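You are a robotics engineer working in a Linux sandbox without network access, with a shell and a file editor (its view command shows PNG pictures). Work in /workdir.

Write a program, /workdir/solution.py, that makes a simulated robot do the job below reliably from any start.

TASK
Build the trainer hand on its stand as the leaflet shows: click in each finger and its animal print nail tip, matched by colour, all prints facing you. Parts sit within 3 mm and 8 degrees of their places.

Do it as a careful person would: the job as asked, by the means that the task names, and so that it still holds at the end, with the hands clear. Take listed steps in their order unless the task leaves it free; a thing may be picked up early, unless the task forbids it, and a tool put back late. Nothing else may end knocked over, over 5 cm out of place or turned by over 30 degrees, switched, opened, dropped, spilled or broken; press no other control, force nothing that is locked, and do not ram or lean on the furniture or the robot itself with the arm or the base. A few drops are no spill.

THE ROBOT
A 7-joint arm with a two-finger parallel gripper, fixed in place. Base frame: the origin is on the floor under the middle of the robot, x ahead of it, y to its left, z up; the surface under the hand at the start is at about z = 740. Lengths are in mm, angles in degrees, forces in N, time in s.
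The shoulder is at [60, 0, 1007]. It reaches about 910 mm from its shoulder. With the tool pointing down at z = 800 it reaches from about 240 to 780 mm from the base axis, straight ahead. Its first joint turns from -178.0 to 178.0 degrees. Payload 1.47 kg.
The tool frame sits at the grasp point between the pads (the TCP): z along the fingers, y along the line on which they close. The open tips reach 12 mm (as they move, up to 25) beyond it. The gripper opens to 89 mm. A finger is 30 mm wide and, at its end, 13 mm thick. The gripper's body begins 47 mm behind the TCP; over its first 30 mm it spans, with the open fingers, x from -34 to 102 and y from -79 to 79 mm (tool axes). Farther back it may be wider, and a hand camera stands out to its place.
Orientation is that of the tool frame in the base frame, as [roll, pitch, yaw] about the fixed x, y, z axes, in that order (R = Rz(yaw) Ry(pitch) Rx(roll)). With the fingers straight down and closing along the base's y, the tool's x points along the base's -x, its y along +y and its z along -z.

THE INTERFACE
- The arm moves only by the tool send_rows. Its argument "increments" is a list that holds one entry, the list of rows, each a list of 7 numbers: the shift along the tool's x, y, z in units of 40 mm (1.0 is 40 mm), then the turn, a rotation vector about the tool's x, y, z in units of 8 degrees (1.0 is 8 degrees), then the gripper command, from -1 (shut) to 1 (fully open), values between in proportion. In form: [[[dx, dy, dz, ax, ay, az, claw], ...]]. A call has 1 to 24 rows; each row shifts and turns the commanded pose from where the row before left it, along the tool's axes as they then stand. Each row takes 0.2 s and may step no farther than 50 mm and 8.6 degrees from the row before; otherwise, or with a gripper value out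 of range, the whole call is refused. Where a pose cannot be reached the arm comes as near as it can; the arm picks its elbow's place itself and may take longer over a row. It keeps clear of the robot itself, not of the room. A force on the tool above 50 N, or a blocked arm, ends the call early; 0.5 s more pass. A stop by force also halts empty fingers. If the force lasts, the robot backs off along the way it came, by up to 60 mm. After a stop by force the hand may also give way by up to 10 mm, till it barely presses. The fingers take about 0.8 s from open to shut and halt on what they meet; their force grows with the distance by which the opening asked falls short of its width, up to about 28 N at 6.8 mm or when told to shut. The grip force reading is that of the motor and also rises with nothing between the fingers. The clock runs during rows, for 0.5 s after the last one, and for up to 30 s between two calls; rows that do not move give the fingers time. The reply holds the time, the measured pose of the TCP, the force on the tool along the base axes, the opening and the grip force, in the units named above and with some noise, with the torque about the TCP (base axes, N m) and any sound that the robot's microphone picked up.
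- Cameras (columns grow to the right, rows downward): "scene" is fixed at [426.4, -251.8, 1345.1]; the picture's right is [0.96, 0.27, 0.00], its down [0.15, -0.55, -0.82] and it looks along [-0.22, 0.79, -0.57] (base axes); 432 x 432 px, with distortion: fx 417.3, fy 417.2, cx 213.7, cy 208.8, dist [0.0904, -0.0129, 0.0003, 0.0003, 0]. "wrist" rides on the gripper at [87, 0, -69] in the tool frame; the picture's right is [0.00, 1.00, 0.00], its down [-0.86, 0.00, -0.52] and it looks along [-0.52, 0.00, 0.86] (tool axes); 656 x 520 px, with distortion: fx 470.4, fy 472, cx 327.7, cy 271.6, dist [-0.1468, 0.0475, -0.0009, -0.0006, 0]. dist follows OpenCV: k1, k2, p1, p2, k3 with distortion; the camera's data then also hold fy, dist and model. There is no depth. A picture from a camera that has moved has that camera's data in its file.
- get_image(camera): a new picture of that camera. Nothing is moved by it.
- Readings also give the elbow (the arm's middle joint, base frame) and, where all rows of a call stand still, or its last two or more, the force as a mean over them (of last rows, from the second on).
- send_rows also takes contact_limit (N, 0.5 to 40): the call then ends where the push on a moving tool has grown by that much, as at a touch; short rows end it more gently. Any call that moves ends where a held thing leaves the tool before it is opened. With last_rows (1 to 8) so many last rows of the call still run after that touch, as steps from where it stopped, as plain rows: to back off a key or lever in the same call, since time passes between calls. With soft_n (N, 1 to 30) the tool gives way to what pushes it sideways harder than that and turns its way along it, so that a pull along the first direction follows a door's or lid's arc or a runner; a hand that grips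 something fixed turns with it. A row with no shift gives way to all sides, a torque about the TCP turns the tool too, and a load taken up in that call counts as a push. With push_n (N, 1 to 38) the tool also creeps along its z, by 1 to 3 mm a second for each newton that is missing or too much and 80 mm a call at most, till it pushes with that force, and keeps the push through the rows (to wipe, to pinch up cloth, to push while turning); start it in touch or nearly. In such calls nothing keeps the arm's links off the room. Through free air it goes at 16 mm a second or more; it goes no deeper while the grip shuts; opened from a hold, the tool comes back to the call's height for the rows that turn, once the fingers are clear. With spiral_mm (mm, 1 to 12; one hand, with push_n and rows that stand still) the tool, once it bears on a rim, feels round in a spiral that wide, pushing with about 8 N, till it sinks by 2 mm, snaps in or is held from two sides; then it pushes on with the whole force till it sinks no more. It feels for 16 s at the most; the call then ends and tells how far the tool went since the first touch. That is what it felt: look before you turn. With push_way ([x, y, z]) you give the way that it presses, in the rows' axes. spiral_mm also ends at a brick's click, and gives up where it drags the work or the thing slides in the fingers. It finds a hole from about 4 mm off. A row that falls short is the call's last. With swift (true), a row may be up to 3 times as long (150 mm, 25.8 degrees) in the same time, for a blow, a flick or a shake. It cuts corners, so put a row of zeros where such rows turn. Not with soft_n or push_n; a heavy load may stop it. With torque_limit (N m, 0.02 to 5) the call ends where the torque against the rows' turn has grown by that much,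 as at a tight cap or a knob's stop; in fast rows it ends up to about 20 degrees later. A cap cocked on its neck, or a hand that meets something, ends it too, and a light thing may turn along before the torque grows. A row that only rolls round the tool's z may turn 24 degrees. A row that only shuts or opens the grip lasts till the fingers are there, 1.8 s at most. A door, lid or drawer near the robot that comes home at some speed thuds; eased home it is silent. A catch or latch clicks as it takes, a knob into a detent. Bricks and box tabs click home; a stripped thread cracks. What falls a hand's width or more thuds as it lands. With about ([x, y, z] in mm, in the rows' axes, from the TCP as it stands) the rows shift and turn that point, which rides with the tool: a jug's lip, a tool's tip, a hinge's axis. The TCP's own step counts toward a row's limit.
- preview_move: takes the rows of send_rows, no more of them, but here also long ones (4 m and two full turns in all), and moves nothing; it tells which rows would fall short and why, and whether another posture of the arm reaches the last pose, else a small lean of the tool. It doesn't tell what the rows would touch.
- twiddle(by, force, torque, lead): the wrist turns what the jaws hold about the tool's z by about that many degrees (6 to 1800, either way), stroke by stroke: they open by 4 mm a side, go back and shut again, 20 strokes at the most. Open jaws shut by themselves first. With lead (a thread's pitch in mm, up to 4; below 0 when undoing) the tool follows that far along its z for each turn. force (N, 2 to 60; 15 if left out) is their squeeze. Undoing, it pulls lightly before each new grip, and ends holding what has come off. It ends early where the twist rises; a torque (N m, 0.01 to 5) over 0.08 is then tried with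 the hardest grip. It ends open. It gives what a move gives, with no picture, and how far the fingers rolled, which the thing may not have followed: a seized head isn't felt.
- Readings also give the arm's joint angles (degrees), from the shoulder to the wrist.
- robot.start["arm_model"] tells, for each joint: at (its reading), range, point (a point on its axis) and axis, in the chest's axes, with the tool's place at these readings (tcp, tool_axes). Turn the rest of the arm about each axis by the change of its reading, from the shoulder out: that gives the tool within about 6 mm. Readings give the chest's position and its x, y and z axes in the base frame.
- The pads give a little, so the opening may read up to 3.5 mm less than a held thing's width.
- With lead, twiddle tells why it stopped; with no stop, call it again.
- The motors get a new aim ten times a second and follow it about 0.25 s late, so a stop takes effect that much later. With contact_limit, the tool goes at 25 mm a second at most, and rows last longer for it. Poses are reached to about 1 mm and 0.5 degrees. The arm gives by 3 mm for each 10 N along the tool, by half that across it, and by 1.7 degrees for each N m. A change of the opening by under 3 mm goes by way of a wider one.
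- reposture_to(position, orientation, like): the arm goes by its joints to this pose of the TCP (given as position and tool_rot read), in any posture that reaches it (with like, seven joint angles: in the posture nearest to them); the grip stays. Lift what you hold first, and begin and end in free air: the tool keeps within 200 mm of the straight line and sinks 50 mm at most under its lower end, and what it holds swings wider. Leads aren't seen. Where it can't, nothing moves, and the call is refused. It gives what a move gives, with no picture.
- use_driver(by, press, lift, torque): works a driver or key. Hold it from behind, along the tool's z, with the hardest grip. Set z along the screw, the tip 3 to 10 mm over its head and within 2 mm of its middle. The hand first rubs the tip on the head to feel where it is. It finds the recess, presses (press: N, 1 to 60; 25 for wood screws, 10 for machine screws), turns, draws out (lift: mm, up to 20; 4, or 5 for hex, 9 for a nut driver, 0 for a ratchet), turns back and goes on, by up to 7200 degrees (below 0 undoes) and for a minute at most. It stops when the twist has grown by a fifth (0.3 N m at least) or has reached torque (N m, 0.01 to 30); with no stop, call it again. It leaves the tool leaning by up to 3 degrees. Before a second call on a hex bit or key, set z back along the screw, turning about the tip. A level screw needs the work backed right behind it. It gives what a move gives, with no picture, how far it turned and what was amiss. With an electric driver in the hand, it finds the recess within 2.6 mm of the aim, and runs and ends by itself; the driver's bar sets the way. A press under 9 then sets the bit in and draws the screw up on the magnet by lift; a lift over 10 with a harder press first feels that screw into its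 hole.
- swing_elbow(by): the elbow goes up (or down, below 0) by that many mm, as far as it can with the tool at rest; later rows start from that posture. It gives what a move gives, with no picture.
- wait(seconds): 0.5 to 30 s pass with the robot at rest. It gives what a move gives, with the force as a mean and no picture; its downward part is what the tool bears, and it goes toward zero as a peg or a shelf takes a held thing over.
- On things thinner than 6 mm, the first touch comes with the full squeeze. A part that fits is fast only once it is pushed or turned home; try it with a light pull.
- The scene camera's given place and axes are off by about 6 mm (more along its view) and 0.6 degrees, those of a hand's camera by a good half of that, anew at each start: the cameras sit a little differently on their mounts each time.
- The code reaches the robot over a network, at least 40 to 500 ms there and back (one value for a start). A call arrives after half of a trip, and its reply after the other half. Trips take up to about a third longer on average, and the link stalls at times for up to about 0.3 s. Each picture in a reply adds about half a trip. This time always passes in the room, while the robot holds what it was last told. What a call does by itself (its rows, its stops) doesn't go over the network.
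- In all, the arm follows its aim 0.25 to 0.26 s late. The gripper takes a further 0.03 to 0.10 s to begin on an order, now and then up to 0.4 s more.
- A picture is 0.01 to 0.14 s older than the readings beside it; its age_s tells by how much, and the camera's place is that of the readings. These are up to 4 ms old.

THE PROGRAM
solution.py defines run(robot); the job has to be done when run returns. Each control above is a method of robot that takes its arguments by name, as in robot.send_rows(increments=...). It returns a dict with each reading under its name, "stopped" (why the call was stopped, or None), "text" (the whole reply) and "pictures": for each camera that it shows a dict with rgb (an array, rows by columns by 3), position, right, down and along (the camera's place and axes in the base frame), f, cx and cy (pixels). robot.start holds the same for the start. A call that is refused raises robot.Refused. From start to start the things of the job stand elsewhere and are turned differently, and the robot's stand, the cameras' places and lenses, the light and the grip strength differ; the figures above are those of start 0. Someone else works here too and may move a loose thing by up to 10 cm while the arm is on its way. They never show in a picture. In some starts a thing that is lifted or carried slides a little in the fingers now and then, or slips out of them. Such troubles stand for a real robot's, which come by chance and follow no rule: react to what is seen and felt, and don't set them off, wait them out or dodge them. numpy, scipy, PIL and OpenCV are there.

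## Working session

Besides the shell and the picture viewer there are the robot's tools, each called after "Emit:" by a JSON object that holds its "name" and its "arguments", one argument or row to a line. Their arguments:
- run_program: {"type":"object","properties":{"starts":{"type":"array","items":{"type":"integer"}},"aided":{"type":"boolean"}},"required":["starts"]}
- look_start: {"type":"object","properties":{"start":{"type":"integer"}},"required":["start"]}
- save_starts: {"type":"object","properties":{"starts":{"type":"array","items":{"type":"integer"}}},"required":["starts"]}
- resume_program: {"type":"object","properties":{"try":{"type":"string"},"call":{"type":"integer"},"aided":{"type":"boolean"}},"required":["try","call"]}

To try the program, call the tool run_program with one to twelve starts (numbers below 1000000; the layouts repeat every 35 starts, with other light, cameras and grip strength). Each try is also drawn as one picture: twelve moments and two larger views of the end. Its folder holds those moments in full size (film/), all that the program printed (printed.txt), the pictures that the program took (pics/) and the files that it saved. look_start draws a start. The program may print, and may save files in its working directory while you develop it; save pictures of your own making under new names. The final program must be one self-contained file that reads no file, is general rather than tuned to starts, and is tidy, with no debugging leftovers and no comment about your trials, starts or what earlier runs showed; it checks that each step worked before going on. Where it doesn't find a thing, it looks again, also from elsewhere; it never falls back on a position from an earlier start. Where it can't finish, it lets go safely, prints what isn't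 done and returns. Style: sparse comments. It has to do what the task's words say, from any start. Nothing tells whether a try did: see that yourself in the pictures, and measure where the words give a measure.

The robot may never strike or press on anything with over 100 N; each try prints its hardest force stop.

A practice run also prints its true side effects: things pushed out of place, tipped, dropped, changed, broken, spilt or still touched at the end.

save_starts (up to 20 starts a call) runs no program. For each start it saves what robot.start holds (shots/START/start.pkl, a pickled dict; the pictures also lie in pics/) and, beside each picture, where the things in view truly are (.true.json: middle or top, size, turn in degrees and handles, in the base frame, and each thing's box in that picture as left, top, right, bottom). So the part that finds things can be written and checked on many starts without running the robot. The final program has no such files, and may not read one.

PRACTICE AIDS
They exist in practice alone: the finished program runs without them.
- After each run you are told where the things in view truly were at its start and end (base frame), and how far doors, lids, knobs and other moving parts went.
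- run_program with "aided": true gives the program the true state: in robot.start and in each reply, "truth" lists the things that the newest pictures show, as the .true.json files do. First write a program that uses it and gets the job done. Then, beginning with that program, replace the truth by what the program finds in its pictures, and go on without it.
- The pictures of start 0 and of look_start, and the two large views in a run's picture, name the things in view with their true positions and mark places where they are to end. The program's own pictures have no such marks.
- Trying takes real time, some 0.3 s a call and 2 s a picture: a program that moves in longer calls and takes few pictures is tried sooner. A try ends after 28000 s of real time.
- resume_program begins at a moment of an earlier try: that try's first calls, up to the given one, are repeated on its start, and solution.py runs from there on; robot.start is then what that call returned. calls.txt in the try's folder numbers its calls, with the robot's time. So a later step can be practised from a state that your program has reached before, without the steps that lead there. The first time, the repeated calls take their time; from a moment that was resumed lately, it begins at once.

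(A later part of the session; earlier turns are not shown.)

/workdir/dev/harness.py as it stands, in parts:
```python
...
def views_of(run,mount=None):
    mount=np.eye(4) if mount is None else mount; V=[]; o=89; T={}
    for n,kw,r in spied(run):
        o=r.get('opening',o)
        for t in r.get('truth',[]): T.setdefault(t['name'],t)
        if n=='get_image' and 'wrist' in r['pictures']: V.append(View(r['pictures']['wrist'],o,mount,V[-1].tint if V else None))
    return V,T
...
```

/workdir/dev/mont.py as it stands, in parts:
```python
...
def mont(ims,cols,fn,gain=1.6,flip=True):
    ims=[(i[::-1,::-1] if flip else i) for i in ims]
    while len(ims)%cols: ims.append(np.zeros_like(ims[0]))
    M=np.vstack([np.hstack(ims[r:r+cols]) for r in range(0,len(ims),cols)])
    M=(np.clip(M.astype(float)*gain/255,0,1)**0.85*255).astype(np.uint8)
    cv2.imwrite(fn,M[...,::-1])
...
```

```bash
cd /workdir/dev; cat src/e_bench.py; cat harness.py; cat exp5.py; cat build.sh /tmp/py /tmp/all.sh /tmp/d1.py /tmp/sum.py
```

```text
# ---------------------------------------------------------------- what is on the table

ON_TABLE = np.array([3, 3, 0.4, 0.15, 0.15, 4])
IN_SEAT = np.array([1, 1, 0.5, 2, 2, 4])
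LOOSE = np.array([3, 3, 1.5, 8, 8, 8])
MOUNT_DOUBT = np.array([4, 4, 6, 0.5, 0.5, 0.5])
CELL = 5.0


class Bench:
    def __init__(self):
        self.stand = Thing("stand", stand_mesh())
        self.finger_holder = Thing("finger holder", holder_mesh(FINGER_HOLDER))
        self.tip_holder = Thing("tip holder", holder_mesh(TIP_HOLDER))
        self.palm = Thing("palm", palm_mesh(), rolls=(0, 90, 180, 270))
        self.fingers = [Thing(name, finger_mesh(c), c, range(0, 360, 60), False) for c, name in enumerate(FINGER_NAMES)]
        self.nails = [Thing(name + " nail tip", nail_mesh(c), c, (0, 180), False) for c, name in enumerate(PRINT_NAMES)]
        white_last = [YELLOW, ORANGE, GREEN, PINK, WHITE]
        self.things = [self.stand, self.finger_holder, self.tip_holder, self.palm]
        self.things += [self.fingers[c] for c in white_last] + [self.nails[c] for c in white_last]
        self.room = np.zeros((0, 3))

    def known(self, *but):
        return [t for t in self.things if t.T is not None and t not in but]

    def cloud(self, *but):
        return np.vstack([self.room] + [t.cloud for t in self.known(*but) if not t.held])

    def home(self, part):
        """What the part belongs on, and its pose there in that thing's frame."""
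        if part is self.palm:
            return self.stand, pose([0, 0, STAND_TOP])
        if part in self.fingers:
            return self.palm, pose(SOCKETS[part.colour])
        return self.fingers[part.colour], pose(slot_of(part.colour))

    def seats(self, part):
        """The (base, pose in it) seats that the part may stand in."""
        if part.main == DARK:
            return []
        seats = [self.home(part)]
        if part is self.palm:
            seats += [(self.stand, upright([0, 0, STAND_TOP], 180))]
        else:
            holder, pitch = (self.finger_holder, FINGER_PITCH) if part in self.fingers else (self.tip_holder, TIP_PITCH)
            seats += [(holder, pose([k * pitch, 0, HOLDER_TOP])) for k in range(-2, 3)]
        return [(base, seat) for base, seat in seats if base.T is not None and not base.held]

    def riders(self, base):
        direct = [t for t in self.known() if t.base is base]
        return direct + [rider for t in direct for rider in self.riders(t)]

    def doubt(self, thing):
        return IN_SEAT if thing.base else ON_TABLE if thing.T[2, 2] > 0.999 else LOOSE

    def sights(self, thing, views):
        others = [t for t in self.known(thing) if t.main != DARK or thing.main == DARK]
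        sights = [(view, view.unexplained(others)) for view in views]
        if thing.main == DARK:
            for _, labels in sights:
                labels[(labels <= SKIN) & (labels != WHITE)] = UNKNOWN
        return sights

    def locate(self, thing, views, spots):
        """Looks for the thing in its seats and over the spots; True if it is found."""
        thing.T, thing.base, thing.views = None, None, []
        sights = self.sights(thing, views)
        options = [(base, base.T @ seat) for base, seat in self.seats(thing)]
        if not options or likeness(thing, np.array([T for _, T in options]), sights).max() < 0.3:
            options += [(None, T) for rest in thing.rests for T in search(thing, rest, spots, sights)]
        if not options:
            return False
        scores = likeness(thing, np.array([T for _, T in options]), sights)
        fits = []
        for k in [k for k in np.argsort(-scores)[:6] if scores[k] > max(0.08, 0.6 * scores.max())]:
            thing.base, thing.T = options[k]
            share = refine([(thing, views, self.doubt(thing))], self.known(), (10, 6, 3, 2))[0]
            fits.append((share, likeness(thing, thing.T[None], sights)[0], thing.base, thing.T))
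        share, score, base, T = max(fits, key=lambda fit: fit[0] + 0.15 * fit[1], default=(0, 0, None, None))
        self.fits = sorted([(round(f[0], 2), round(f[1], 2), round(bearing(f[3][:, 0]))) for f in fits])[::-1]
        if share < 0.45 or score < 0.15:
            thing.T, thing.base = None, None
            return False
        backwards = thing.main == DARK and T[:2, 1] @ T[:2, 3] < 0
        thing.T, thing.base, thing.views = T @ upright([0, 0, 0], 180 * backwards), base, list(views)
        return True

    def calibrate(self, views):
        """Fits the camera's mount to the jaws in these views and to all that has been seen."""
        jaws = Thing("jaws", views[0].hand)
        jaws.T, jaws.held = np.eye(4), True
        targets = [(t, t.views, self.doubt(t)) for t in self.known() if t.views and t not in self.nails]
        if targets:
            return refine(targets + [(jaws, views[:2], np.full(6, 0.2))], self.known(), (5, 3, 2, 2), MOUNT_DOUBT)
        view, shifts = views[0], np.mgrid[-10:11, -10:11, -14:15].reshape(3, -1).T
        grey = cv2.GaussianBlur(np.mean([v.image[..., 1] for v in views], 0), (0, 0), 2)
        P, _, normal, _ = outline(view, jaws, [], 6)
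        u, v = np.moveaxis(np.clip(view.pixels(P - shifts[:, None]), 0, view.size - 1).astype(int), -1, 0)
        down, right = np.gradient(grey)
        contrast = np.sqrt(abs(right[v, u] * normal[:, 0] + down[v, u] * normal[:, 1])).sum(1)
        view.mount[:] = view.mount @ pose(shifts[contrast.argmax()])
        return refine([(jaws, views, np.full(6, 0.01))], [], (5, 3, 2), MOUNT_DOUBT * [1, 1, 1, 0.01, 0.01, 0.01])


def ground(sights, xy):
    """Which of the places show bare table in some view, and which show something else in any."""
    points = np.c_[xy.reshape(-1, 2), np.full(xy.size // 2, TABLE)]
    found = np.array([view.read(labels, apply(inv(view.T), points)) for view, labels in sights])
    return (found == TOP).any(0).reshape(xy.shape[:-1]), (found != UNKNOWN).any(0).reshape(xy.shape[:-1])


class Table:
    """The table's top as a grid: rows go from the front edge to the back, columns to the left."""

    def __init__(self, views):
        sights = [(view, view.unexplained([])) for view in views]
        xy = np.moveaxis(np.mgrid[-400:1100:CELL, -300:1200:CELL], 0, -1)
        hull = cv2.convexHull(xy[self.largest(ground(sights, xy)[0])].astype(np.float32))[:, 0]
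        sides = np.roll(hull, -1, 0) - hull
        front = sides[np.argmin(hull[:, 0] * sides[:, 1] - hull[:, 1] * sides[:, 0])]
        self.yaw = wrap(bearing(front))
        self.back, self.left = heading(self.yaw + 90)[:2], heading(self.yaw + 180)[:2]
        depth, side = np.mgrid[(hull @ self.back).min():1050:CELL, -700:(hull @ self.left).max():CELL]
        self.xy = depth[..., None] * self.back + side[..., None] * self.left
        self.bare = self.largest(ground(sights, self.xy)[0])
        self.spots = self.xy[cv2.distanceTransform((~self.bare).astype(np.uint8), cv2.DIST_L2, 5) * CELL < 70]

    @staticmethod
    def largest(mask):
        mask = cv2.morphologyEx(mask.astype(np.uint8), cv2.MORPH_OPEN, np.ones((3, 3)))
        _, labels, stats, _ = cv2.connectedComponentsWithStats(mask)
        return labels == 1 + stats[1:, cv2.CC_STAT_AREA].argmax() if len(stats) > 1 else labels < 0

    def obstacles(self, views, things):
        """Points on all that is not kit: it rises behind the last bare place, and a wall ends the table."""
        bare, seen = ground([(view, view.unexplained(things)) for view in views], self.xy)
        in_view = ground([(view, view.unexplained([])) for view in views], self.xy)[1]
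        kit = cKDTree(np.vstack([t.cloud[:, :2] for t in things])).query(self.xy, distance_upper_bound=12)[0] < 12
        taken = ~(bare | kit | (in_view & ~seen))
        taken[:4] = False
        taken = cv2.morphologyEx(taken.astype(np.uint8), cv2.MORPH_OPEN, np.ones((3, 3))) > 0
        rows = np.arange(len(taken))[:, None]
        height = np.minimum(20 + 1.5 * CELL * (rows - np.maximum.accumulate(rows * ~taken)), 270)
        some = np.zeros_like(taken)
        some[::2, ::2] = True
        some &= taken & (norm(self.xy, axis=2) < 1050) & (self.xy[..., 1] > -100)
        rim = some & (cv2.erode(taken.astype(np.uint8), np.ones((5, 5))) == 0)
        points = [np.c_[self.xy[some], TABLE + height[some]]]
        points += [np.c_[self.xy[rim & (height > z)], np.full((rim & (height > z)).sum(), TABLE + z)] for z in range(5, 270, 15)]
        wall = self.xy[0, -1] + np.arange(-300, 700, 25)[:, None] * self.back
        return np.vstack(points + [np.c_[wall, np.full(len(wall), TABLE + z)] for z in range(10, 700, 25)])


from lib import *
import pickle,time,sys
np.set_printoptions(suppress=True,precision=2,linewidth=200)
CAL=pickle.load(open('/workdir/dev/cal.pkl','rb'))
def truth_cloud(T,skip=()):
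    C=[]
    for n,t in T.items():
        if any(s in n for s in skip): continue
        h=np.array(t['size'])/2
        if t['tilt']>30: h=h[[0,2,1]]
        P=box_cloud(-h,h,8 if h.max()<150 else 20)
        if 'leaflet' in n: P=P[P[:,2]<(P[:,1]+h[1])/h[1]*h[2]*1.3-h[2]+15]
        C.append(P@turn(UP,t['yaw']).T+t['centre'])
    return np.vstack(C)
def down(p,yaw): return pose(p,turn(UP,yaw)@np.diag([1.,-1,-1]))
def overlay(view,things,others=()):
    im=(np.clip(view.rgb.astype(float)*1.5/255,0,1)**0.85*255).astype(np.uint8); im=cv2.resize(im,None,fx=2,fy=2,interpolation=cv2.INTER_CUBIC)
    for t in things:
        P,uv,n,_=outline(view,t,list(things)+list(others),4)
        for p in uv*2+.5: cv2.circle(im,(int(p[0]*16),int(p[1]*16)),14,(0,255,255),-1,cv2.LINE_AA,4)
    return im
def brief(A):
    r=A.reply; extra={k:v for k,v in r.items() if k not in('text','pictures','truth','clock','position','tool_rot','force','moment','opening','gripper_force','joint angles','elbow','chest position','chest axes','mean force','arm_model') and v is not None and not k.startswith('joints allow') and not k.startswith('stopped in')}
    extra={k[:40]:str(v)[:(45 if k=='stopped' and 'as much' in v else 200)] for k,v in extra.items()}
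    return '%.0fs p%s f%s m%s o%.1f %s'%(r['clock'],r['position'],A.force.round(1),r['moment'],r['opening'],extra)
class Spy:
    def __init__(s,robot): s._r=robot; s.start=robot.start; s.Refused=robot.Refused; s.log=[]; s.f=open('spy.pkl','wb'); s.dump(('start',{},robot.start))
    def dump(s,x):
        r=dict(x[2])
        if 'pictures' in r: r['pictures']={k:dict(p,rgb=cv2.imencode('.png',p['rgb'])[1]) for k,p in r['pictures'].items()}
        pickle.dump((x[0],x[1],r),s.f); s.f.flush()
    def __getattr__(s,n):
        def call(**kw):
            r=getattr(s._r,n)(**kw); s.dump((n,kw,r)); return r
        return call
def spied(run):
    import glob
    f=open(glob.glob(f'/workdir/runs/{run}*/spy.pkl')[0],'rb'); L=[]
    while True:
        try: L.append(pickle.load(f))
        except Exception: break
        for p in L[-1][2].get('pictures',{}).values(): p['rgb']=cv2.imdecode(p['rgb'],1)
    return L
def tool_of(r): return pose(r['position'],Rotation.from_euler('xyz',r['tool_rot'],degrees=True).as_matrix())
def views_of(run,mount=None):
    mount=np.eye(4) if mount is None else mount; V=[]; o=89; T={}
    for n,kw,r in spied(run):
        o=r.get('opening',o)
        for t in r.get('truth',[]): T.setdefault(t['name'],t)
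        if n=='get_image' and 'wrist' in r['pictures']: V.append(View(r['pictures']['wrist'],o,mount,V[-1].tint if V else None))
    return V,T
def true_things(T):
    out=[]
    def add(n,mesh,Tm,c=None): t=Thing(n,mesh,c); t.T=Tm; out.append(t)
    for n,t in T.items():
        c=np.array(t['centre']); U=upright([*c[:2],740],t['yaw'])
        if n=='hand stand': add(n,stand_mesh(),U)
        if n=='trainer palm': add(n,palm_mesh(),U@pose([14.5,0,0]))
        if n=='finger holder': add(n,holder_mesh(FINGER_HOLDER),U)
        if n=='tip holder': add(n,holder_mesh(TIP_HOLDER),U)
        for i in range(5):
            if n=='trainer '+FINGER_NAMES[i]:
                m=finger_mesh(i); R=turn(UP,t['yaw'])@turn(X,t['tilt'])
                add(n,m,pose(c-R@(m.middle-[0,0,.6]),R),i)
            if n==PRINT_NAMES[i]+' nail tip': add(n,nail_mesh(i),shifted(U,UP*20),i)
    return out
from harness import *
SURVEY=[(610,80,100),(610,55,100),(610,30,100),(470,40,90),(470,70,90)]
def run(robot):
    robot=Spy(robot); sys.stdout=open('out.txt','w',buffering=1)
    A=Arm(robot); roof=np.zeros((0,3))
    A.line(A.kin.drawn_in(shifted(A.aim,UP*(1100-A.aim[2,3]))))
    for r,az,el in SURVEY:
        G=looking(heading(az)*r+[A.kin.shoulder[0],0,TABLE],az+180,el,450)
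        print(az,G[:3,3],np.degrees(A.kin.postures(G)),A.travel(G,roof,rest=2),brief(A)); robot.get_image(camera='wrist')
#!/bin/bash
cd /workdir/dev; cat src/*.py > lib.py
#!/bin/bash
cd /workdir/dev; PYTHONPATH=/workdir/dev:$PYTHONPATH OMP_NUM_THREADS=1 OPENBLAS_NUM_THREADS=1 exec python3 "$@"
(/tmp/py /tmp/d1.py 11 13 15 17 24 32 4 5 35 36 > /tmp/o1.txt &  /tmp/py /tmp/d1.py 37 38 41 42 47 51 55 61 65 66 > /tmp/o2.txt; wait); python3 /tmp/sum.py
from harness import *
import glob,os
L=pickle.load(open('/workdir/dev/labels.pkl','rb'))
runs=[r for r in L if len(sys.argv)<2 or any(r.endswith('start'+a) for a in sys.argv[1:])]
for run in runs:
    t0=time.time(); V,T=views_of(run+'/../'+run); V=V[:5 if run[2]=='4' else 3]
    B=Bench(); B.calibrate(V); tab=Table(V); print(run,'table',round(tab.yaw,1),len(tab.spots),'%.1fs'%(time.time()-t0))
    for t in B.things[:9]:
        t0=time.time(); ok=B.locate(t,V,tab.spots)
        Tt=[v for k,v in L[run][1].items() if k.endswith(t.name)]
        e=untwist(inv(Tt[0])@t.T).round(0).astype(int).tolist() if ok and Tt else None
        print('  %-18s'%t.name,e,'%.1fs'%(time.time()-t0),[tuple(float(x) for x in f) for f in B.fits[:4]])
        if t in(B.finger_holder,B.fingers[1]): B.calibrate(V)
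    print(untwist(V[0].mount),L[run][0])
import re,collections
S=collections.defaultdict(list)
for l in open('/tmp/o1.txt').readlines()+open('/tmp/o2.txt').readlines():
    if l.startswith('01'): run=l.split()[0][4:]; continue
    m=re.match(r'  (.{18}) (None|\[.*?\]) ([\d.]+)s (.*)',l)
    if not m: continue
    n,e,t,f=m.groups(); e=eval(e); f=eval(f); n=n.strip()
    sym=n in('stand','finger holder','tip holder')
    bad=e is None or max(map(abs,e[:3]))>4 or max(map(abs,e[3:5]))>8 or (0 if n=='stand' else abs(e[5]))>10
    if bad: print(run,l.rstrip()[:150])
    else: S[n].append((*max(f,key=lambda x:x[0])[:2],float(t)))
import numpy as np
for n,v in S.items(): print(n,len(v),np.min(v,0),np.median(v,0))
```

```bash
cd /workdir/dev; cat exp2.py; cat layouts.py; /tmp/py layouts.py | head -120; cat mont.py; ls /workdir /workdir/runs | head -80
```

```text
from harness import *
def run(robot):
    robot=Spy(robot); sys.stdout=open('out.txt','w',buffering=1)
    A=Arm(robot); T={t['name']:t for t in robot.start['truth']}
    T.update({t['name']:t for t in robot.get_image(camera='wrist')['truth']})
    start={(246,430):'005',(331,274):'007_start5',(249,513):'007_start6',(235,319):'007_start13'}[tuple(int(v) for v in T['hand stand']['centre'][:2])]
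    A.mount[:]=twist(CAL['m'+start][:6])
    palm,stand=Thing('palm',palm_mesh()),Thing('stand',stand_mesh())
    t=T['trainer palm']; palm.T=upright([*t['centre'][:2],740],t['yaw'])@pose([14.2,0,0]); t=T['hand stand']; stand.T=upright([*t['centre'][:2],740],t['yaw'])
    cloud=truth_cloud(T); UPR=np.array([2,2,.5,.2,.2,2]); INH=np.array([2,.5,2,1,3,1]); n=[0]
    def save(v,things): n[0]+=1; cv2.imwrite('o%d.png'%n[0],overlay(v,things)[::-1,::-1,::-1])
    def best(Ts): return min((T_ for T_ in Ts if A.kin.postures(T_)),key=lambda T_:abs(A.kin.postures(T_)[0][6]))
    def look(thing,G,doubt=UPR,load=None):
        ok=A.travel(G,cloud,load,rest=3); v=A.picture(); T0=thing.T; s=refine([(thing,[v],doubt)],[]); print('look',thing.name,ok,s,untwist(inv(T0)@thing.T)); save(v,[thing])
    def pick(thing,z,width,x=0,y=0):
        G=best([thing.T@down([x,y,z],a) for a in(0,180)]); rel=inv(thing.T)@G; A.width=width
        look(thing,shifted(G,UP*45)); G=thing.T@rel; A.settle(G); A.grip(0,3); print('grip',brief(A))
        thing.T=inv(A.T)@thing.T; thing.held=True
        A.line(shifted(A.aim,UP*40),8,3); print('lift',brief(A)); T0=thing.T.copy()
        v=A.picture(); print(refine([(thing,[v],INH)],[]),untwist(inv(T0)@thing.T)); save(v,[thing])
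    def insert(thing,seat,depth,forces,width):
        def where(s): print(s,untwist(inv(seat)@A.T@thing.T),brief(A))
        at=lambda z:seat@pose([0,0,z])@inv(thing.T)
        print(A.travel(at(depth+22),cloud,thing),brief(A))
        if A.opening<1: raise Trouble
        A.settle(at(depth+3)); where('near'); save(A.picture(),[thing])
        A.line(at(-2),3,contact_limit=3); where('touch')
        if (inv(seat)@A.T@thing.T)[2,3]>depth-3: A.stay(8,push_n=8,spiral_mm=3); where('spiral')
        for f in forces:
            A.stay(8,push_n=f,soft_n=2); where('push %d'%f)
            if 'click' in A.reply['text']: break
        for k in range(12):
            A.line(shifted(A.aim,UP*2),2,1); where('pull')
            if A.force[2]<-9 or (inv(seat)@A.T@thing.T)[2,3]>3: break
        save(A.picture(),[thing])
        A.take_aim(); A.line(at(-6),2,contact_limit=10); where('down'); A.stay(6,push_n=1); where('ease')
        A.grip(width,2); thing.T=seat; thing.held=False; A.take_aim(); A.line(shifted(A.aim,UP*50),10); where('off')
    look(stand,best([stand.T@down([0,0,170],a) for a in(0,180)]))
    pick(palm,131 if start!='007_start6' else 118,50)
    cloud=truth_cloud(T,['palm']); flip=180 if start in('007_start6','007_start13') else 0
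    insert(palm,stand.T@upright([0,0,STAND_TOP],flip),25,(10,20,35),50)
    cloud=np.vstack([cloud,palm.cloud]); look(palm,best([palm.T@down([0,0,190],a) for a in(0,180)]))
    T.update({t['name']:t for t in robot.get_image(camera='scene')['truth']})
    f=Thing('middle',finger_mesh(2)); t=T['trainer middle finger']; f.T=upright([*t['centre'][:2],760],t['yaw'])
    pick(f,73-28+25,40); cloud=np.vstack([truth_cloud(T,['palm','middle']),palm.cloud])
    insert(f,palm.T@pose(SOCKETS[2]),13,(5,10,20,30),40)
    cloud=np.vstack([cloud,f.cloud]); look(f,best([f.T@down([0,0,115],a) for a in(0,180)]))
    nl=Thing('tiger',nail_mesh(2)); t=T['tiger nail tip']; nl.T=upright([*t['centre'][:2],760],t['yaw'])
    pick(nl,29-9+24.5,24,y=-.5); cloud=np.vstack([truth_cloud(T,['palm','middle','tiger']),palm.cloud,f.cloud])
    insert(nl,f.T@pose(slot_of(2)),7,(3,6,10,16),24)
    look(f,best([f.T@down([0,0,125],a) for a in(0,180)]))
import json,pickle,numpy as np,cv2
def truth(s):
    T={}
    for c in('scene','wrist'):
        for t in json.load(open(f'/workdir/shots/{s}/pics/000_{c}.true.json'))['things']: T[t['name']]=t
    return T
if __name__=='__main__':
  for s in range(38):
    T=truth(s)
    def f(n):
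        if n not in T: return '%-22s'%'?'
        t=T[n]; return '%-22s'%('%d,%d,%d y%d t%d'%(*t['centre'],t['yaw'],t['tilt']))
    print(s,' '.join(k+':'+f(n) for k,n in [('S','hand stand'),('P','trainer palm'),('N','snake nail tip'),('L','trainer hand leaflet'),('H','finger holder')]))
    print('     ',' '.join(k+':'+f(n) for k,n in [('th','trainer thumb'),('in','trainer index finger'),('mi','trainer middle finger'),('ri','trainer ring finger'),('li','trainer little finger')]))
0 S:167,460,761 y116 t0    P:74,641,802 y92 t0      N:360,268,771 y-69 t0    L:?                      H:288,614,750 y-45 t0   
      th:270,367,750 y159 t95   in:423,571,750 y-68 t92   mi:257,645,789 y-45 t0    ri:351,551,786 y-45 t0    li:242,559,749 y-121 t91 
1 S:246,430,761 y-45 t0    P:105,552,802 y-65 t0    N:422,262,771 y-85 t0    L:434,711,873 y-46 t0    H:330,612,750 y-45 t0   
      th:138,389,750 y142 t95   in:337,477,750 y-53 t92   mi:299,643,789 y-45 t0    ri:393,549,786 y-45 t0    li:294,509,749 y48 t95   
2 S:279,500,761 y-132 t0   P:221,689,802 y-83 t0    N:458,363,771 y-46 t0    L:?                      H:?                     
      th:511,513,750 y-124 t95  in:352,593,750 y-39 t92   mi:363,680,789 y-45 t0    ri:457,586,786 y-45 t0    li:480,695,749 y122 t91  
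3 S:332,391,761 y-121 t0   P:232,564,802 y-54 t0    N:438,181,771 y-34 t0    L:?                      H:395,508,750 y-45 t0   
      th:563,357,750 y66 t95    in:533,493,750 y-45 t92   mi:363,539,789 y-45 t0    ri:457,445,786 y-45 t0    li:452,577,749 y-86 t91  
4 S:267,500,761 y68 t0     P:154,615,802 y8 t0      N:456,361,771 y-56 t0    L:?                      H:?                     
      th:306,768,750 y44 t95    in:447,622,750 y-152 t92  mi:277,677,789 y-42 t0    ri:376,587,786 y-42 t0    li:343,703,748 y7 t100   
5 S:331,274,761 y-47 t0    P:291,417,802 y35 t0     N:450,148,771 y-47 t0    L:?                      H:371,570,750 y-57 t0   
      th:201,352,750 y84 t95    in:394,535,785 y-57 t0    mi:346,607,789 y-57 t0    ri:419,496,786 y-57 t0    li:411,572,749 y17 t91   
6 S:249,513,761 y126 t0    P:131,650,802 y116 t0    N:393,323,771 y-67 t0    L:?                      H:?                     
      th:319,575,753 y103 t68   in:390,660,750 y-153 t92  mi:292,681,789 y-45 t0    ri:387,586,786 y-45 t0    li:327,646,778 y-45 t0   
7 S:358,376,761 y24 t0     P:143,541,802 y91 t0     N:495,210,771 y-14 t0    L:?                      H:?                     
      th:262,571,750 y-169 t95  in:522,467,750 y-139 t92  mi:363,539,789 y-45 t0    ri:457,445,786 y-45 t0    li:378,650,749 y135 t91  
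8 S:295,373,761 y-46 t0    P:229,489,802 y46 t0     N:501,333,771 y-62 t0    L:?                      H:?                     
      th:145,376,750 y156 t95   in:344,466,750 y61 t92    mi:328,574,789 y-45 t0    ri:422,480,786 y-45 t0    li:444,559,749 y-87 t91  
9 S:218,399,761 y131 t0    P:119,570,802 y-30 t0    N:366,227,771 y-60 t0    L:591,627,873 y-44 t0    H:326,463,750 y-38 t0   
      th:235,655,750 y31 t95    in:374,483,750 y-136 t92  mi:291,490,789 y-38 t0    ri:396,408,786 y-38 t0    li:305,627,749 y174 t91  
10 S:277,368,761 y0 t0      P:89,532,802 y-71 t0     N:449,203,771 y-45 t0    L:?                      H:374,541,750 y-41 t0   
      th:537,384,750 y145 t95   in:426,591,750 y-142 t92  mi:341,570,789 y-41 t0    ri:441,483,786 y-41 t0    li:209,453,748 y130 t100 
11 S:280,440,761 y23 t0     P:240,648,802 y37 t0     N:478,323,771 y-61 t0    L:?                      H:?                     
      th:134,491,749 y-34 t100  in:422,485,750 y-142 t92  mi:412,605,789 y-34 t0    ri:522,530,786 y-34 t0    li:323,572,749 y-130 t91 
12 S:259,314,761 y117 t0    P:154,624,802 y-103 t0   N:506,268,771 y-35 t0    L:?                      H:359,472,750 y-45 t0   
      th:188,447,749 y-40 t100  in:442,498,750 y-178 t92  mi:328,504,789 y-45 t0    ri:422,410,786 y-45 t0    li:386,364,749 y-140 t91 
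13 S:235,319,761 y-64 t0    P:192,493,802 y139 t0    N:388,214,771 y-58 t0    L:?                      H:324,508,750 y-45 t0   
      th:122,381,750 y40 t95    in:286,435,750 y130 t92   mi:292,539,789 y-45 t0    ri:387,445,786 y-45 t0    li:320,584,749 y-133 t91 
14 S:330,402,761 y-53 t0    P:190,564,802 y114 t0    N:493,249,771 y-57 t0    L:?                      H:460,568,750 y-51 t0   
      th:283,593,750 y-69 t95   in:487,536,785 y-51 t0    mi:432,603,789 y-51 t0    ri:516,500,786 y-51 t0    li:340,548,749 y-81 t91  
15 S:323,464,761 y44 t0     P:161,623,802 y-175 t0   N:528,496,771 y-34 t0    L:?                      H:?                     
      th:213,759,749 y-161 t100 in:337,724,750 y-138 t92  mi:298,646,789 y-43 t0    ri:395,555,786 y-43 t0    li:446,719,749 y-118 t95 
16 S:317,491,761 y-41 t0    P:440,312,802 y13 t0     N:567,333,771 y-46 t0    L:?                      H:430,614,750 y-45 t0   
      th:414,554,750 y-161 t95  in:306,662,750 y65 t92    mi:399,645,789 y-45 t0    ri:493,551,786 y-45 t0    li:364,589,749 y-4 t91   
17 S:198,376,761 y43 t0     P:21,620,802 y-42 t0     N:303,236,771 y-69 t0    L:?                      H:?                     
      th:31,435,750 y-78 t95    in:284,455,750 y61 t92    mi:257,574,789 y-45 t0    ri:351,480,786 y-45 t0    li:302,601,749 y-151 t91 
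18 S:402,421,761 y-54 t0    P:?                      N:594,306,771 y-19 t0    L:?                      H:474,537,750 y-54 t0   
      th:305,602,749 y141 t100  in:543,590,750 y-155 t92  mi:448,572,789 y-54 t0    ri:526,465,786 y-54 t0    li:368,663,749 y14 t91   
19 S:310,378,761 y48 t0     P:142,609,802 y-36 t0    N:532,345,771 y-15 t0    L:?                      H:359,543,750 y-45 t0   
      th:177,438,749 y-148 t100 in:245,488,750 y50 t92    mi:328,574,789 y-45 t0    ri:422,480,786 y-45 t0    li:465,521,749 y-148 t91 
20 S:377,373,761 y-40 t0    P:289,312,802 y131 t0    N:487,188,771 y-51 t0    L:?                      H:?                     
      th:567,378,750 y-125 t95  in:545,532,750 y-170 t92  mi:434,539,789 y-45 t0    ri:528,445,786 y-45 t0    li:427,448,748 y28 t100  
21 S:275,435,761 y54 t0     P:73,676,802 y-144 t0    N:482,319,771 y-37 t0    L:?                      H:?                     
      th:197,599,750 y32 t95    in:379,692,750 y-116 t92  mi:328,645,789 y-45 t0    ri:422,551,786 y-45 t0    li:321,553,748 y-13 t100 
22 S:276,376,761 y-55 t0    P:220,637,802 y27 t0     N:526,305,771 y-50 t0    L:?                      H:395,508,750 y-45 t0   
      th:403,277,749 y-137 t100 in:338,459,750 y-144 t92  mi:363,539,789 y-45 t0    ri:457,445,786 y-45 t0    li:394,381,749 y14 t94   
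23 S:390,389,761 y48 t0     P:283,487,802 y-41 t0    N:560,241,771 y-34 t0    L:?                      H:?                     
      th:384,744,750 y-156 t95  in:589,594,750 y46 t92    mi:462,554,789 y-43 t0    ri:559,463,786 y-43 t0    li:496,653,749 y157 t91  
24 S:400,319,761 y22 t0     P:305,590,802 y-3 t0     N:617,298,771 y-27 t0    L:?                      H:501,543,750 y-45 t0   
      th:646,476,749 y156 t100  in:513,626,750 y51 t92    mi:469,574,789 y-45 t0    ri:563,480,786 y-45 t0    li:425,485,749 y-176 t91 
25 S:311,385,761 y-114 t0   P:?                      N:549,253,771 y-17 t0    L:?                      H:?                     
      th:574,371,750 y21 t95    in:501,591,750 y48 t92    mi:399,574,789 y-45 t0    ri:493,480,786 y-45 t0    li:382,505,749 y-173 t91 
26 S:186,395,761 y-42 t0    P:76,488,802 y-93 t0     N:346,415,771 y-47 t0    L:?                      H:?                     
      th:381,536,750 y-64 t95   in:211,513,750 y-136 t92  mi:164,662,789 y-47 t0    ri:256,565,786 y-47 t0    li:344,608,749 y74 t91   
27 S:366,353,761 y-102 t0   P:245,538,802 y-36 t0    N:509,218,771 y-41 t0    L:?                      H:?                     
      th:372,621,750 y-161 t95  in:568,421,750 y-131 t92  mi:399,504,789 y-45 t0    ri:493,410,786 y-45 t0    li:475,544,749 y62 t91   
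28 S:277,459,761 y149 t0    P:?                      N:504,297,771 y-7 t0     L:?                      H:359,543,750 y-45 t0   
      th:473,508,750 y23 t95    in:455,549,749 y-80 t97   mi:328,574,789 y-45 t0    ri:422,480,786 y-45 t0    li:397,605,749 y138 t91  
29 S:332,462,761 y-49 t0    P:207,621,802 y-36 t0    N:523,320,771 y-32 t0    L:?                      H:430,614,750 y-45 t0   
      th:392,337,749 y-124 t100 in:436,519,750 y-92 t92   mi:399,645,789 y-45 t0    ri:493,551,786 y-45 t0    li:433,696,749 y-12 t91  
30 S:147,392,761 y-55 t0    P:150,723,802 y-74 t0    N:326,267,771 y-49 t0    L:?                      H:?                     
      th:122,541,749 y111 t100  in:286,445,750 y-8 t92    mi:302,621,789 y-61 t0    ri:367,505,786 y-61 t0    li:227,525,749 y-13 t91  
31 S:120,399,761 y-176 t0   P:149,600,802 y58 t0     N:271,219,771 y-48 t0    L:?                      H:?                     
      th:210,495,750 y52 t95    in:391,551,750 y-122 t92  mi:312,584,789 y-54 t0    ri:390,477,786 y-54 t0    li:292,390,749 y39 t91   
32 S:352,423,761 y-90 t0    P:210,550,802 y-119 t0   N:514,231,771 y-48 t0    L:?                      H:465,578,750 y-45 t0   
      th:579,433,749 y159 t100  in:499,680,750 y133 t92   mi:434,610,789 y-45 t0    ri:528,516,786 y-45 t0    li:444,508,748 y33 t100  
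33 S:159,426,761 y-164 t0   P:383,612,802 y-60 t0    N:375,272,771 y-39 t0    L:?                      H:?                     
      th:117,572,750 y31 t95    in:329,414,750 y46 t92    mi:201,611,789 y-46 t0    ri:293,516,786 y-46 t0    li:364,477,749 y20 t91   
34 S:322,418,761 y-40 t0    P:149,481,802 y-43 t0    N:533,327,771 y-26 t0    L:?                      H:?                     
      th:389,690,750 y-55 t95   in:524,624,750 y47 t92    mi:345,607,789 y-43 t0    ri:443,517,786 y-43 t0    li:380,574,778 y-43 t0   
35 S:167,460,761 y116 t0    P:74,641,802 y92 t0      N:360,268,771 y-69 t0    L:?                      H:?                     
      th:270,367,750 y159 t95   in:423,571,750 y-68 t92   mi:257,645,789 y-45 t0    ri:351,551,786 y-45 t0    li:242,559,749 y-121 t91 
36 S:246,430,761 y-45 t0    P:105,552,802 y-65 t0    N:422,262,771 y-85 t0    L:?                      H:?                     
      th:138,389,750 y142 t95   in:337,477,750 y-53 t92   mi:299,643,789 y-45 t0    ri:393,549,786 y-45 t0    li:294,509,749 y48 t95   
37 S:279,500,761 y-132 t0   P:221,689,802 y-83 t0    N:458,363,771 y-46 t0    L:?                      H:?                     
      th:511,513,750 y-124 t95  in:352,593,750 y-39 t92   mi:363,681,789 y-45 t0    ri:457,586,786 y-45 t0    li:480,695,749 y122 t91  
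import pickle,numpy as np,cv2,sys
def mont(ims,cols,fn,gain=1.6,flip=True):
    ims=[(i[::-1,::-1] if flip else i) for i in ims]
    while len(ims)%cols: ims.append(np.zeros_like(ims[0]))
    M=np.vstack([np.hstack(ims[r:r+cols]) for r in range(0,len(ims),cols)])
    M=(np.clip(M.astype(float)*gain/255,0,1)**0.85*255).astype(np.uint8)
    cv2.imwrite(fn,M[...,::-1])
def crop(im,c,h,w,z):
    p=np.pad(im,((400,400),(400,400),(0,0)))
    x,y=int(c[0])+400,int(c[1])+400
    return cv2.resize(p[y-h//2:y+h//2,x-w//2:x+w//2],None,fx=z,fy=z,interpolation=cv2.INTER_CUBIC)
/workdir:
dev
pics
runs
shots
solution.py
start0

/workdir/runs:
002_start1
004_start1
005_start1
006_start1
007_start13
007_start5
007_start6
008_start1
009_start1
009_start6
010_start1
011_start1
012_start1
012_start6
013_start11
013_start13
013_start15
013_start17
013_start24
013_start32
013_start4
013_start5
014_start35
014_start36
014_start37
014_start38
014_start41
014_start42
014_start47
014_start51
014_start55
014_start61
014_start65
014_start66
```

View /workdir/start0/pics/000_scene.png

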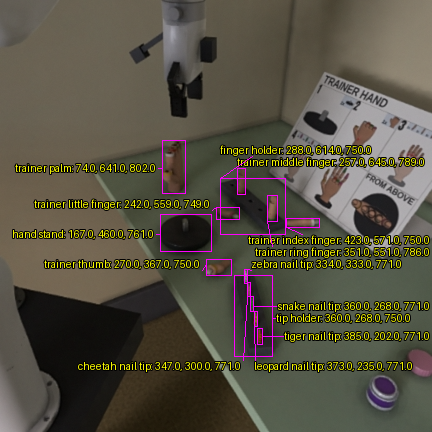

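```bash
cd /workdir; ls pics | head -30; ls runs/014_start35 runs/014_start35/pics runs/012_start1 runs/012_start1/pics runs/013_start4/pics; cat runs/012_start1/out.txt | cut -c1-220 | head -60
```

```text
runs/012_start1:
calls.txt
film
film.png
o1.png
o10.png
o11.png
o12.png
o13.png
o14.png
o15.png
o16.png
o2.png
o3.png
o4.png
o5.png
o6.png
o7.png
o8.png
o9.png
out.txt
pics
printed.txt
solution.py
spy.pkl

runs/012_start1/pics:
000_scene.json
000_scene.png
000_wrist.json
000_wrist.png
001_wrist.json
001_wrist.png
003_wrist.json
003_wrist.png
006_wrist.json
006_wrist.png
012_wrist.json
012_wrist.png
021_wrist.json
021_wrist.png
042_wrist.json
042_wrist.png
049_wrist.json
049_wrist.png
051_scene.json
051_scene.png
053_wrist.json
053_wrist.png
058_wrist.json
058_wrist.png
066_wrist.json
066_wrist.png
088_wrist.json
088_wrist.png
095_wrist.json
095_wrist.png
098_wrist.json
098_wrist.png
104_wrist.json
104_wrist.png
111_wrist.json
111_wrist.png
130_wrist.json
130_wrist.png
137_wrist.json
137_wrist.png

runs/013_start4/pics:
000_scene.json
000_scene.png
000_wrist.json
000_wrist.png
005_wrist.json
005_wrist.png
007_wrist.json
007_wrist.png
010_wrist.json
010_wrist.png

runs/014_start35:
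calls.txt
film
film.png
out.txt
pics
printed.txt
solution.py
spy.pkl

runs/014_start35/pics:
000_scene.json
000_scene.png
000_wrist.json
000_wrist.png
005_wrist.json
005_wrist.png
007_wrist.json
007_wrist.png
010_wrist.json
010_wrist.png
012_wrist.json
012_wrist.png
014_wrist.json
014_wrist.png
look stand True [np.float64(0.8018433179723502)] [-1.13  0.03 -0.16 -0.02  0.02 -0.15]
look palm True [np.float64(0.7874659400544959)] [-0.64 -0.16 -0.06 -0.01  0.12 -0.03]
grip 12s p[110.9, 539.8, 870.8] f[ 0.1 -0.1 -0. ] m[0.0, -0.06, 0.01] o21.5 {}
lift 15s p[110.5, 538.8, 910.8] f[ 0.2 -0.2 -2. ] m[-0.03, 0.0, 0.01] o21.5 {}
[np.float64(0.7097130242825607)] [-0.11  0.06  0.38 -0.22  0.32 -0.12]
True 18s p[243.7, 432.1, 937.2] f[-1.  -0.1 -2.3] m[-0.01, 0.0, 0.02] o21.5 {}
near [ 0.89  0.86 28.    0.29 -0.18  0.1 ] 25s p[245.0, 431.1, 916.3] f[ 0.1 -0.2 -1.4] m[-0.02, 0.01, -0.01] o21.5 {}
touch [ 1.89  0.93  0.7   0.19 -0.18  0.1 ] 28s p[245.9, 430.6, 889.0] f[-0.4 -0.4 -2.9] m[-0.02, 0.01, 0.02] o21.5 {'stopped': 'stopped in row 10: the force on the tool chan'}
push 10 [1.01 1.21 0.39 0.19 0.02 0.1 ] 31s p[245.8, 431.1, 888.7] f[-1.6 -1.7  7.1] m[0.01, -0.04, 0.06] o21.5 {}
push 20 [0.56 1.61 0.2  0.49 0.22 0.1 ] 33s p[245.6, 430.9, 888.5] f[-1.4 -2.8 16.9] m[-0.08, 0.07, -0.02] o21.5 {}
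push 35 [-0.3   3.47 -0.36  1.49  0.72  0.19] 36s p[245.5, 430.4, 887.9] f[-1.4 -3.6 30.5] m[0.08, 0.04, 0.04] o21.5 {}
pull [-0.37  3.31 -0.37  1.39  0.72  0.2 ] 37s p[245.5, 430.5, 887.9] f[-1.5 -1.1 28.6] m[0.1, 0.05, 0.01] o21.5 {}
pull [-0.6   2.94 -1.77  1.3   0.82  0.19] 38s p[245.4, 430.4, 886.5] f[ 0.8  1.9 23.1] m[0.17, 0.09, 0.04] o21.5 {}
pull [-0.36  2.52 -1.77  1.3   0.72  0.1 ] 40s p[245.1, 430.1, 886.5] f[ 2.3  2.6 19.6] m[0.19, 0.04, 0.0] o21.5 {}
pull [-0.36  2.24 -1.77  1.3   0.72  0.1 ] 41s p[244.9, 429.9, 886.5] f[ 1.3  5.8 16.2] m[0.28, 0.01, 0.0] o21.5 {}
pull [ 0.07  1.   -1.48  1.09  0.62  0.2 ] 42s p[244.5, 429.2, 886.8] f[ 1.3  3.3 14.5] m[0.25, -0.03, -0.01] o21.5 {}
pull [ 0.73  0.49 -1.69  0.99  0.52  0.2 ] 43s p[244.6, 428.7, 886.6] f[ 0.4  4.  10.8] m[0.25, 0.02, -0.05] o21.5 {}
pull [ 0.94  0.28 -1.59  0.99  0.52  0.1 ] 44s p[244.6, 428.4, 886.7] f[0.5 6.  7.8] m[0.31, -0.01, -0.06] o21.5 {}
pull [ 1.75 -0.44 -1.19  0.89  0.32  0.1 ] 46s p[244.5, 427.8, 887.1] f[1.8 5.1 3.9] m[0.32, -0.12, -0.05] o21.5 {}
pull [ 2.83 -1.71 -0.89  0.89  0.22  0.1 ] 47s p[244.2, 426.3, 887.4] f[1.5 5.4 1.8] m[0.34, -0.2, -0.02] o21.5 {}
pull [ 3.69 -2.66 -0.6   0.69  0.12  0.2 ] 48s p[244.3, 425.5, 887.7] f[ 0.5  4.4 -1.4] m[0.36, -0.16, -0.02] o21.5 {}
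pull [ 3.98 -3.45 -0.2   0.59  0.12  0.1 ] 50s p[244.1, 424.9, 888.1] f[ 1.7  3.2 -0.6] m[0.31, -0.19, 0.0] o21.5 {}
pull [ 4.95 -4.47  0.1   0.39 -0.18  0.1 ] 51s p[243.9, 424.3, 888.4] f[ 2.9  2.7 -4. ] m[0.24, -0.27, 0.0] o21.5 {}
down [-0.21 -2.59 -1.61 -0.61  0.13 -0.1 ] 53s p[243.7, 430.4, 886.7] f[ 1.2 -1.8  7.6] m[-0.21, 0.03, -0.06] o21.5 {}
ease [-0.28 -2.86 -1.51 -0.51  0.12  0.1 ] 55s p[243.3, 430.1, 886.8] f[ 0.9 -0.3 -0.6] m[-0.07, 0.02, 0.01] o21.5 {}
off [-241.64  426.93 -580.23  -68.74  166.34   -0.31] 59s p[243.6, 428.9, 937.3] f[-0.6 -0.9  0.5] m[-0.01, 0.01, 0.01] o50.0 {}
look palm True [np.float64(0.7577092511013216)] [ 0.29  0.03  0.18  0.01  0.05 -0.09]
look middle True [np.float64(0.9806451612903225)] [-0.17 -0.52 -0.18  0.01 -0.05  0.02]
grip 69s p[298.7, 642.4, 829.6] f[-0.2  0.1 -0.1] m[-0.03, 0.0, 0.01] o16.8 {}
lift 72s p[299.7, 642.9, 869.3] f[-0.3 -0.1  0.1] m[0.01, 0.0, 0.0] o16.8 {}
[np.float64(0.8470588235294118)] [ 1.44  0.38 -0.73  0.79 -0.02  0.01]
True 76s p[237.7, 437.8, 988.5] f[ 0.2 -0.1 -0.5] m[0.02, -0.01, 0.04] o16.8 {}
near [-0.3  -0.72 15.66 -0.28 -0.04 -0.33] 81s p[237.1, 439.3, 968.2] f[ 0.2 -0.4 -0.9] m[0.03, -0.02, 0.03] o16.8 {}
touch [ 0.62  0.18 -0.84 -0.18 -0.14 -0.33] 84s p[238.2, 439.3, 951.7] f[ 0.2 -0.2 -0.2] m[-0.01, -0.06, -0.01] o16.8 {'stopped': 'stopped in row 6: the force on the tool chang', 'heard': 'snap'}
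push 5 [-0.19  0.75 -0.84 -0.18  0.06 -0.33] 86s p[238.2, 440.1, 951.7] f[-0.  -1.   4.4] m[-0.04, -0.04, 0.02] o16.8 {}
push 10 [-0.52  1.49 -0.94  0.02  0.16 -0.33] 89s p[238.4, 440.6, 951.6] f[-0.1 -1.8  9.2] m[-0.08, 0.05, 0.04] o16.8 {}
push 20 [-1.1   2.99 -1.15  0.72  0.45 -0.23] 91s p[238.7, 441.2, 951.4] f[-0.4 -2.2 18.2] m[-0.04, 0.07, -0.02] o16.8 {}
push 30 [-0.42  1.48 -9.44  0.92  0.55 -0.23] 94s p[238.0, 439.4, 943.1] f[-0.6 -2.8 25. ] m[-0.09, 0.03, 0.0] o17.7 {}
pull [-0.03  1.03 -9.54  1.02  0.35 -0.23] 95s p[237.7, 438.9, 943.0] f[ 0.  -2.  21.2] m[-0.02, 0.04, 0.0] o17.7 {}
pull [-0.12  1.12 -9.54  0.92  0.25 -0.33] 96s p[237.7, 439.2, 943.0] f[-0.1 -1.8 19.4] m[-0.01, -0.01, 0.01] o17.7 {}
pull [-0.05  0.64 -9.54  0.82  0.25 -0.33] 97s p[237.5, 438.9, 943.0] f[ 0.2 -0.8 15. ] m[0.04, -0.03, 0.0] o17.7 {}
pull [ 0.57  0.55 -9.54  0.92  0.15 -0.33] 99s p[237.7, 438.4, 943.0] f[ 0.9  0.7 11.2] m[0.11, -0.08, 0.02] o17.7 {}
pull [ 0.57 -0.15 -9.54  0.92  0.15 -0.33] 100s p[237.2, 437.9, 943.0] f[0.6 0.5 9.2] m[0.13, -0.16, -0.02] o17.7 {}
pull [ 0.64 -0.75 -9.54  0.72  0.15 -0.23] 101s p[237.0, 437.6, 943.0] f[0.5 2.5 6.7] m[0.2, -0.17, 0.01] o17.7 {}
pull [ 0.89 -1.58 -9.54  0.62 -0.05 -0.23] 102s p[236.5, 437.1, 943.0] f[1.2 1.4 3.8] m[0.18, -0.15, 0.01] o17.7 {}
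pull [ 1.46 -2.41 -9.24  0.52 -0.05 -0.23] 104s p[236.4, 436.2, 943.3] f[1.7 2.2 1.4] m[0.23, -0.2, -0.03] o17.7 {}
pull [ 1.35 -3.44 -9.34  0.32 -0.25 -0.23] 105s p[235.6, 435.9, 943.2] f[ 2.3  1.1 -2.9] m[0.16, -0.22, 0.05] o17.7 {}
pull [ 1.82 -3.11 -7.74  0.12  0.05 -0.23] 106s p[236.6, 435.7, 944.8] f[ 0.6  1.6 -1.3] m[0.08, -0.15, 0.02] o17.7 {}
pull [ 2.6  -3.46 -5.94  0.12  0.05 -0.23] 107s p[236.9, 434.9, 946.6] f[ 1.6  0.8 -3.5] m[0.14, -0.13, -0.01] o17.7 {}
pull [ 2.38 -3.23 -4.44  0.02  0.06 -0.13] 108s p[237.0, 435.3, 948.1] f[ 0.5  0.3 -2.4] m[0.07, -0.06, 0.03] o17.7 {}
down [-0.09 -1.23 -5.23 -0.18 -0.24 -0.23] 111s p[236.6, 438.9, 947.3] f[ 0.9 -0.9 -2.7] m[-0.08, -0.07, -0.02] o17.7 {}
ease [-0.53 -0.57 -9.24 -0.28  0.06 -0.23] 113s p[237.1, 439.5, 943.3] f[ 0.1 -0.4 -0.3] m[-0.1, 0.05, -0.02] o17.7 {}
off [-236.31  421.33 -783.37   68.2  -165.92    1.86] 116s p[236.9, 440.2, 990.2] f[ 0.  -0.1 -0.1] m[-0.01, -0.02, 0.02] o39.8 {}
look middle True [np.float64(0.7547169811320755)] [-0.36  0.06 -0.07 -0.04  0.02 -0.19]
look tiger True [np.float64(0.7903225806451613)] [-0.04 -0.36 -0.01 -0.01 -0.   -0.63]
grip 128s p[427.8, 192.4, 804.6] f[0.1 0.  0.1] m[0.01, -0.05, -0.01] o2.6 {}
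lift 130s p[427.5, 191.5, 843.4] f[-0.1  0.3  0. ] m[0.01, 0.0, 0.01] o2.6 {}
[np.float64(0.4)] [ 0.63  0.06  0.03 -0.   -0.81 -0.02]
True 134s p[232.0, 437.5, 1011.7] f[0.3 1.  0. ] m[-0.05, 0.01, 0.01] o2.6 {}
near [ 0.28 -0.07 10.04  0.25  0.3  -0.01] 139s p[234.2, 436.1, 992.3] f[ 0.6 -0.9  0.3] m[0.02, 0.02, -0.03] o2.6 {}
```

```bash
cd /workdir/dev; cat > /tmp/m.py <<'E'
from harness import *
from mont import *
V,T=views_of('014_start41')
mont([v.rgb for v in V],3,'/tmp/m.png')
E
/tmp/py /tmp/m.py
```

```text
(no output)
```

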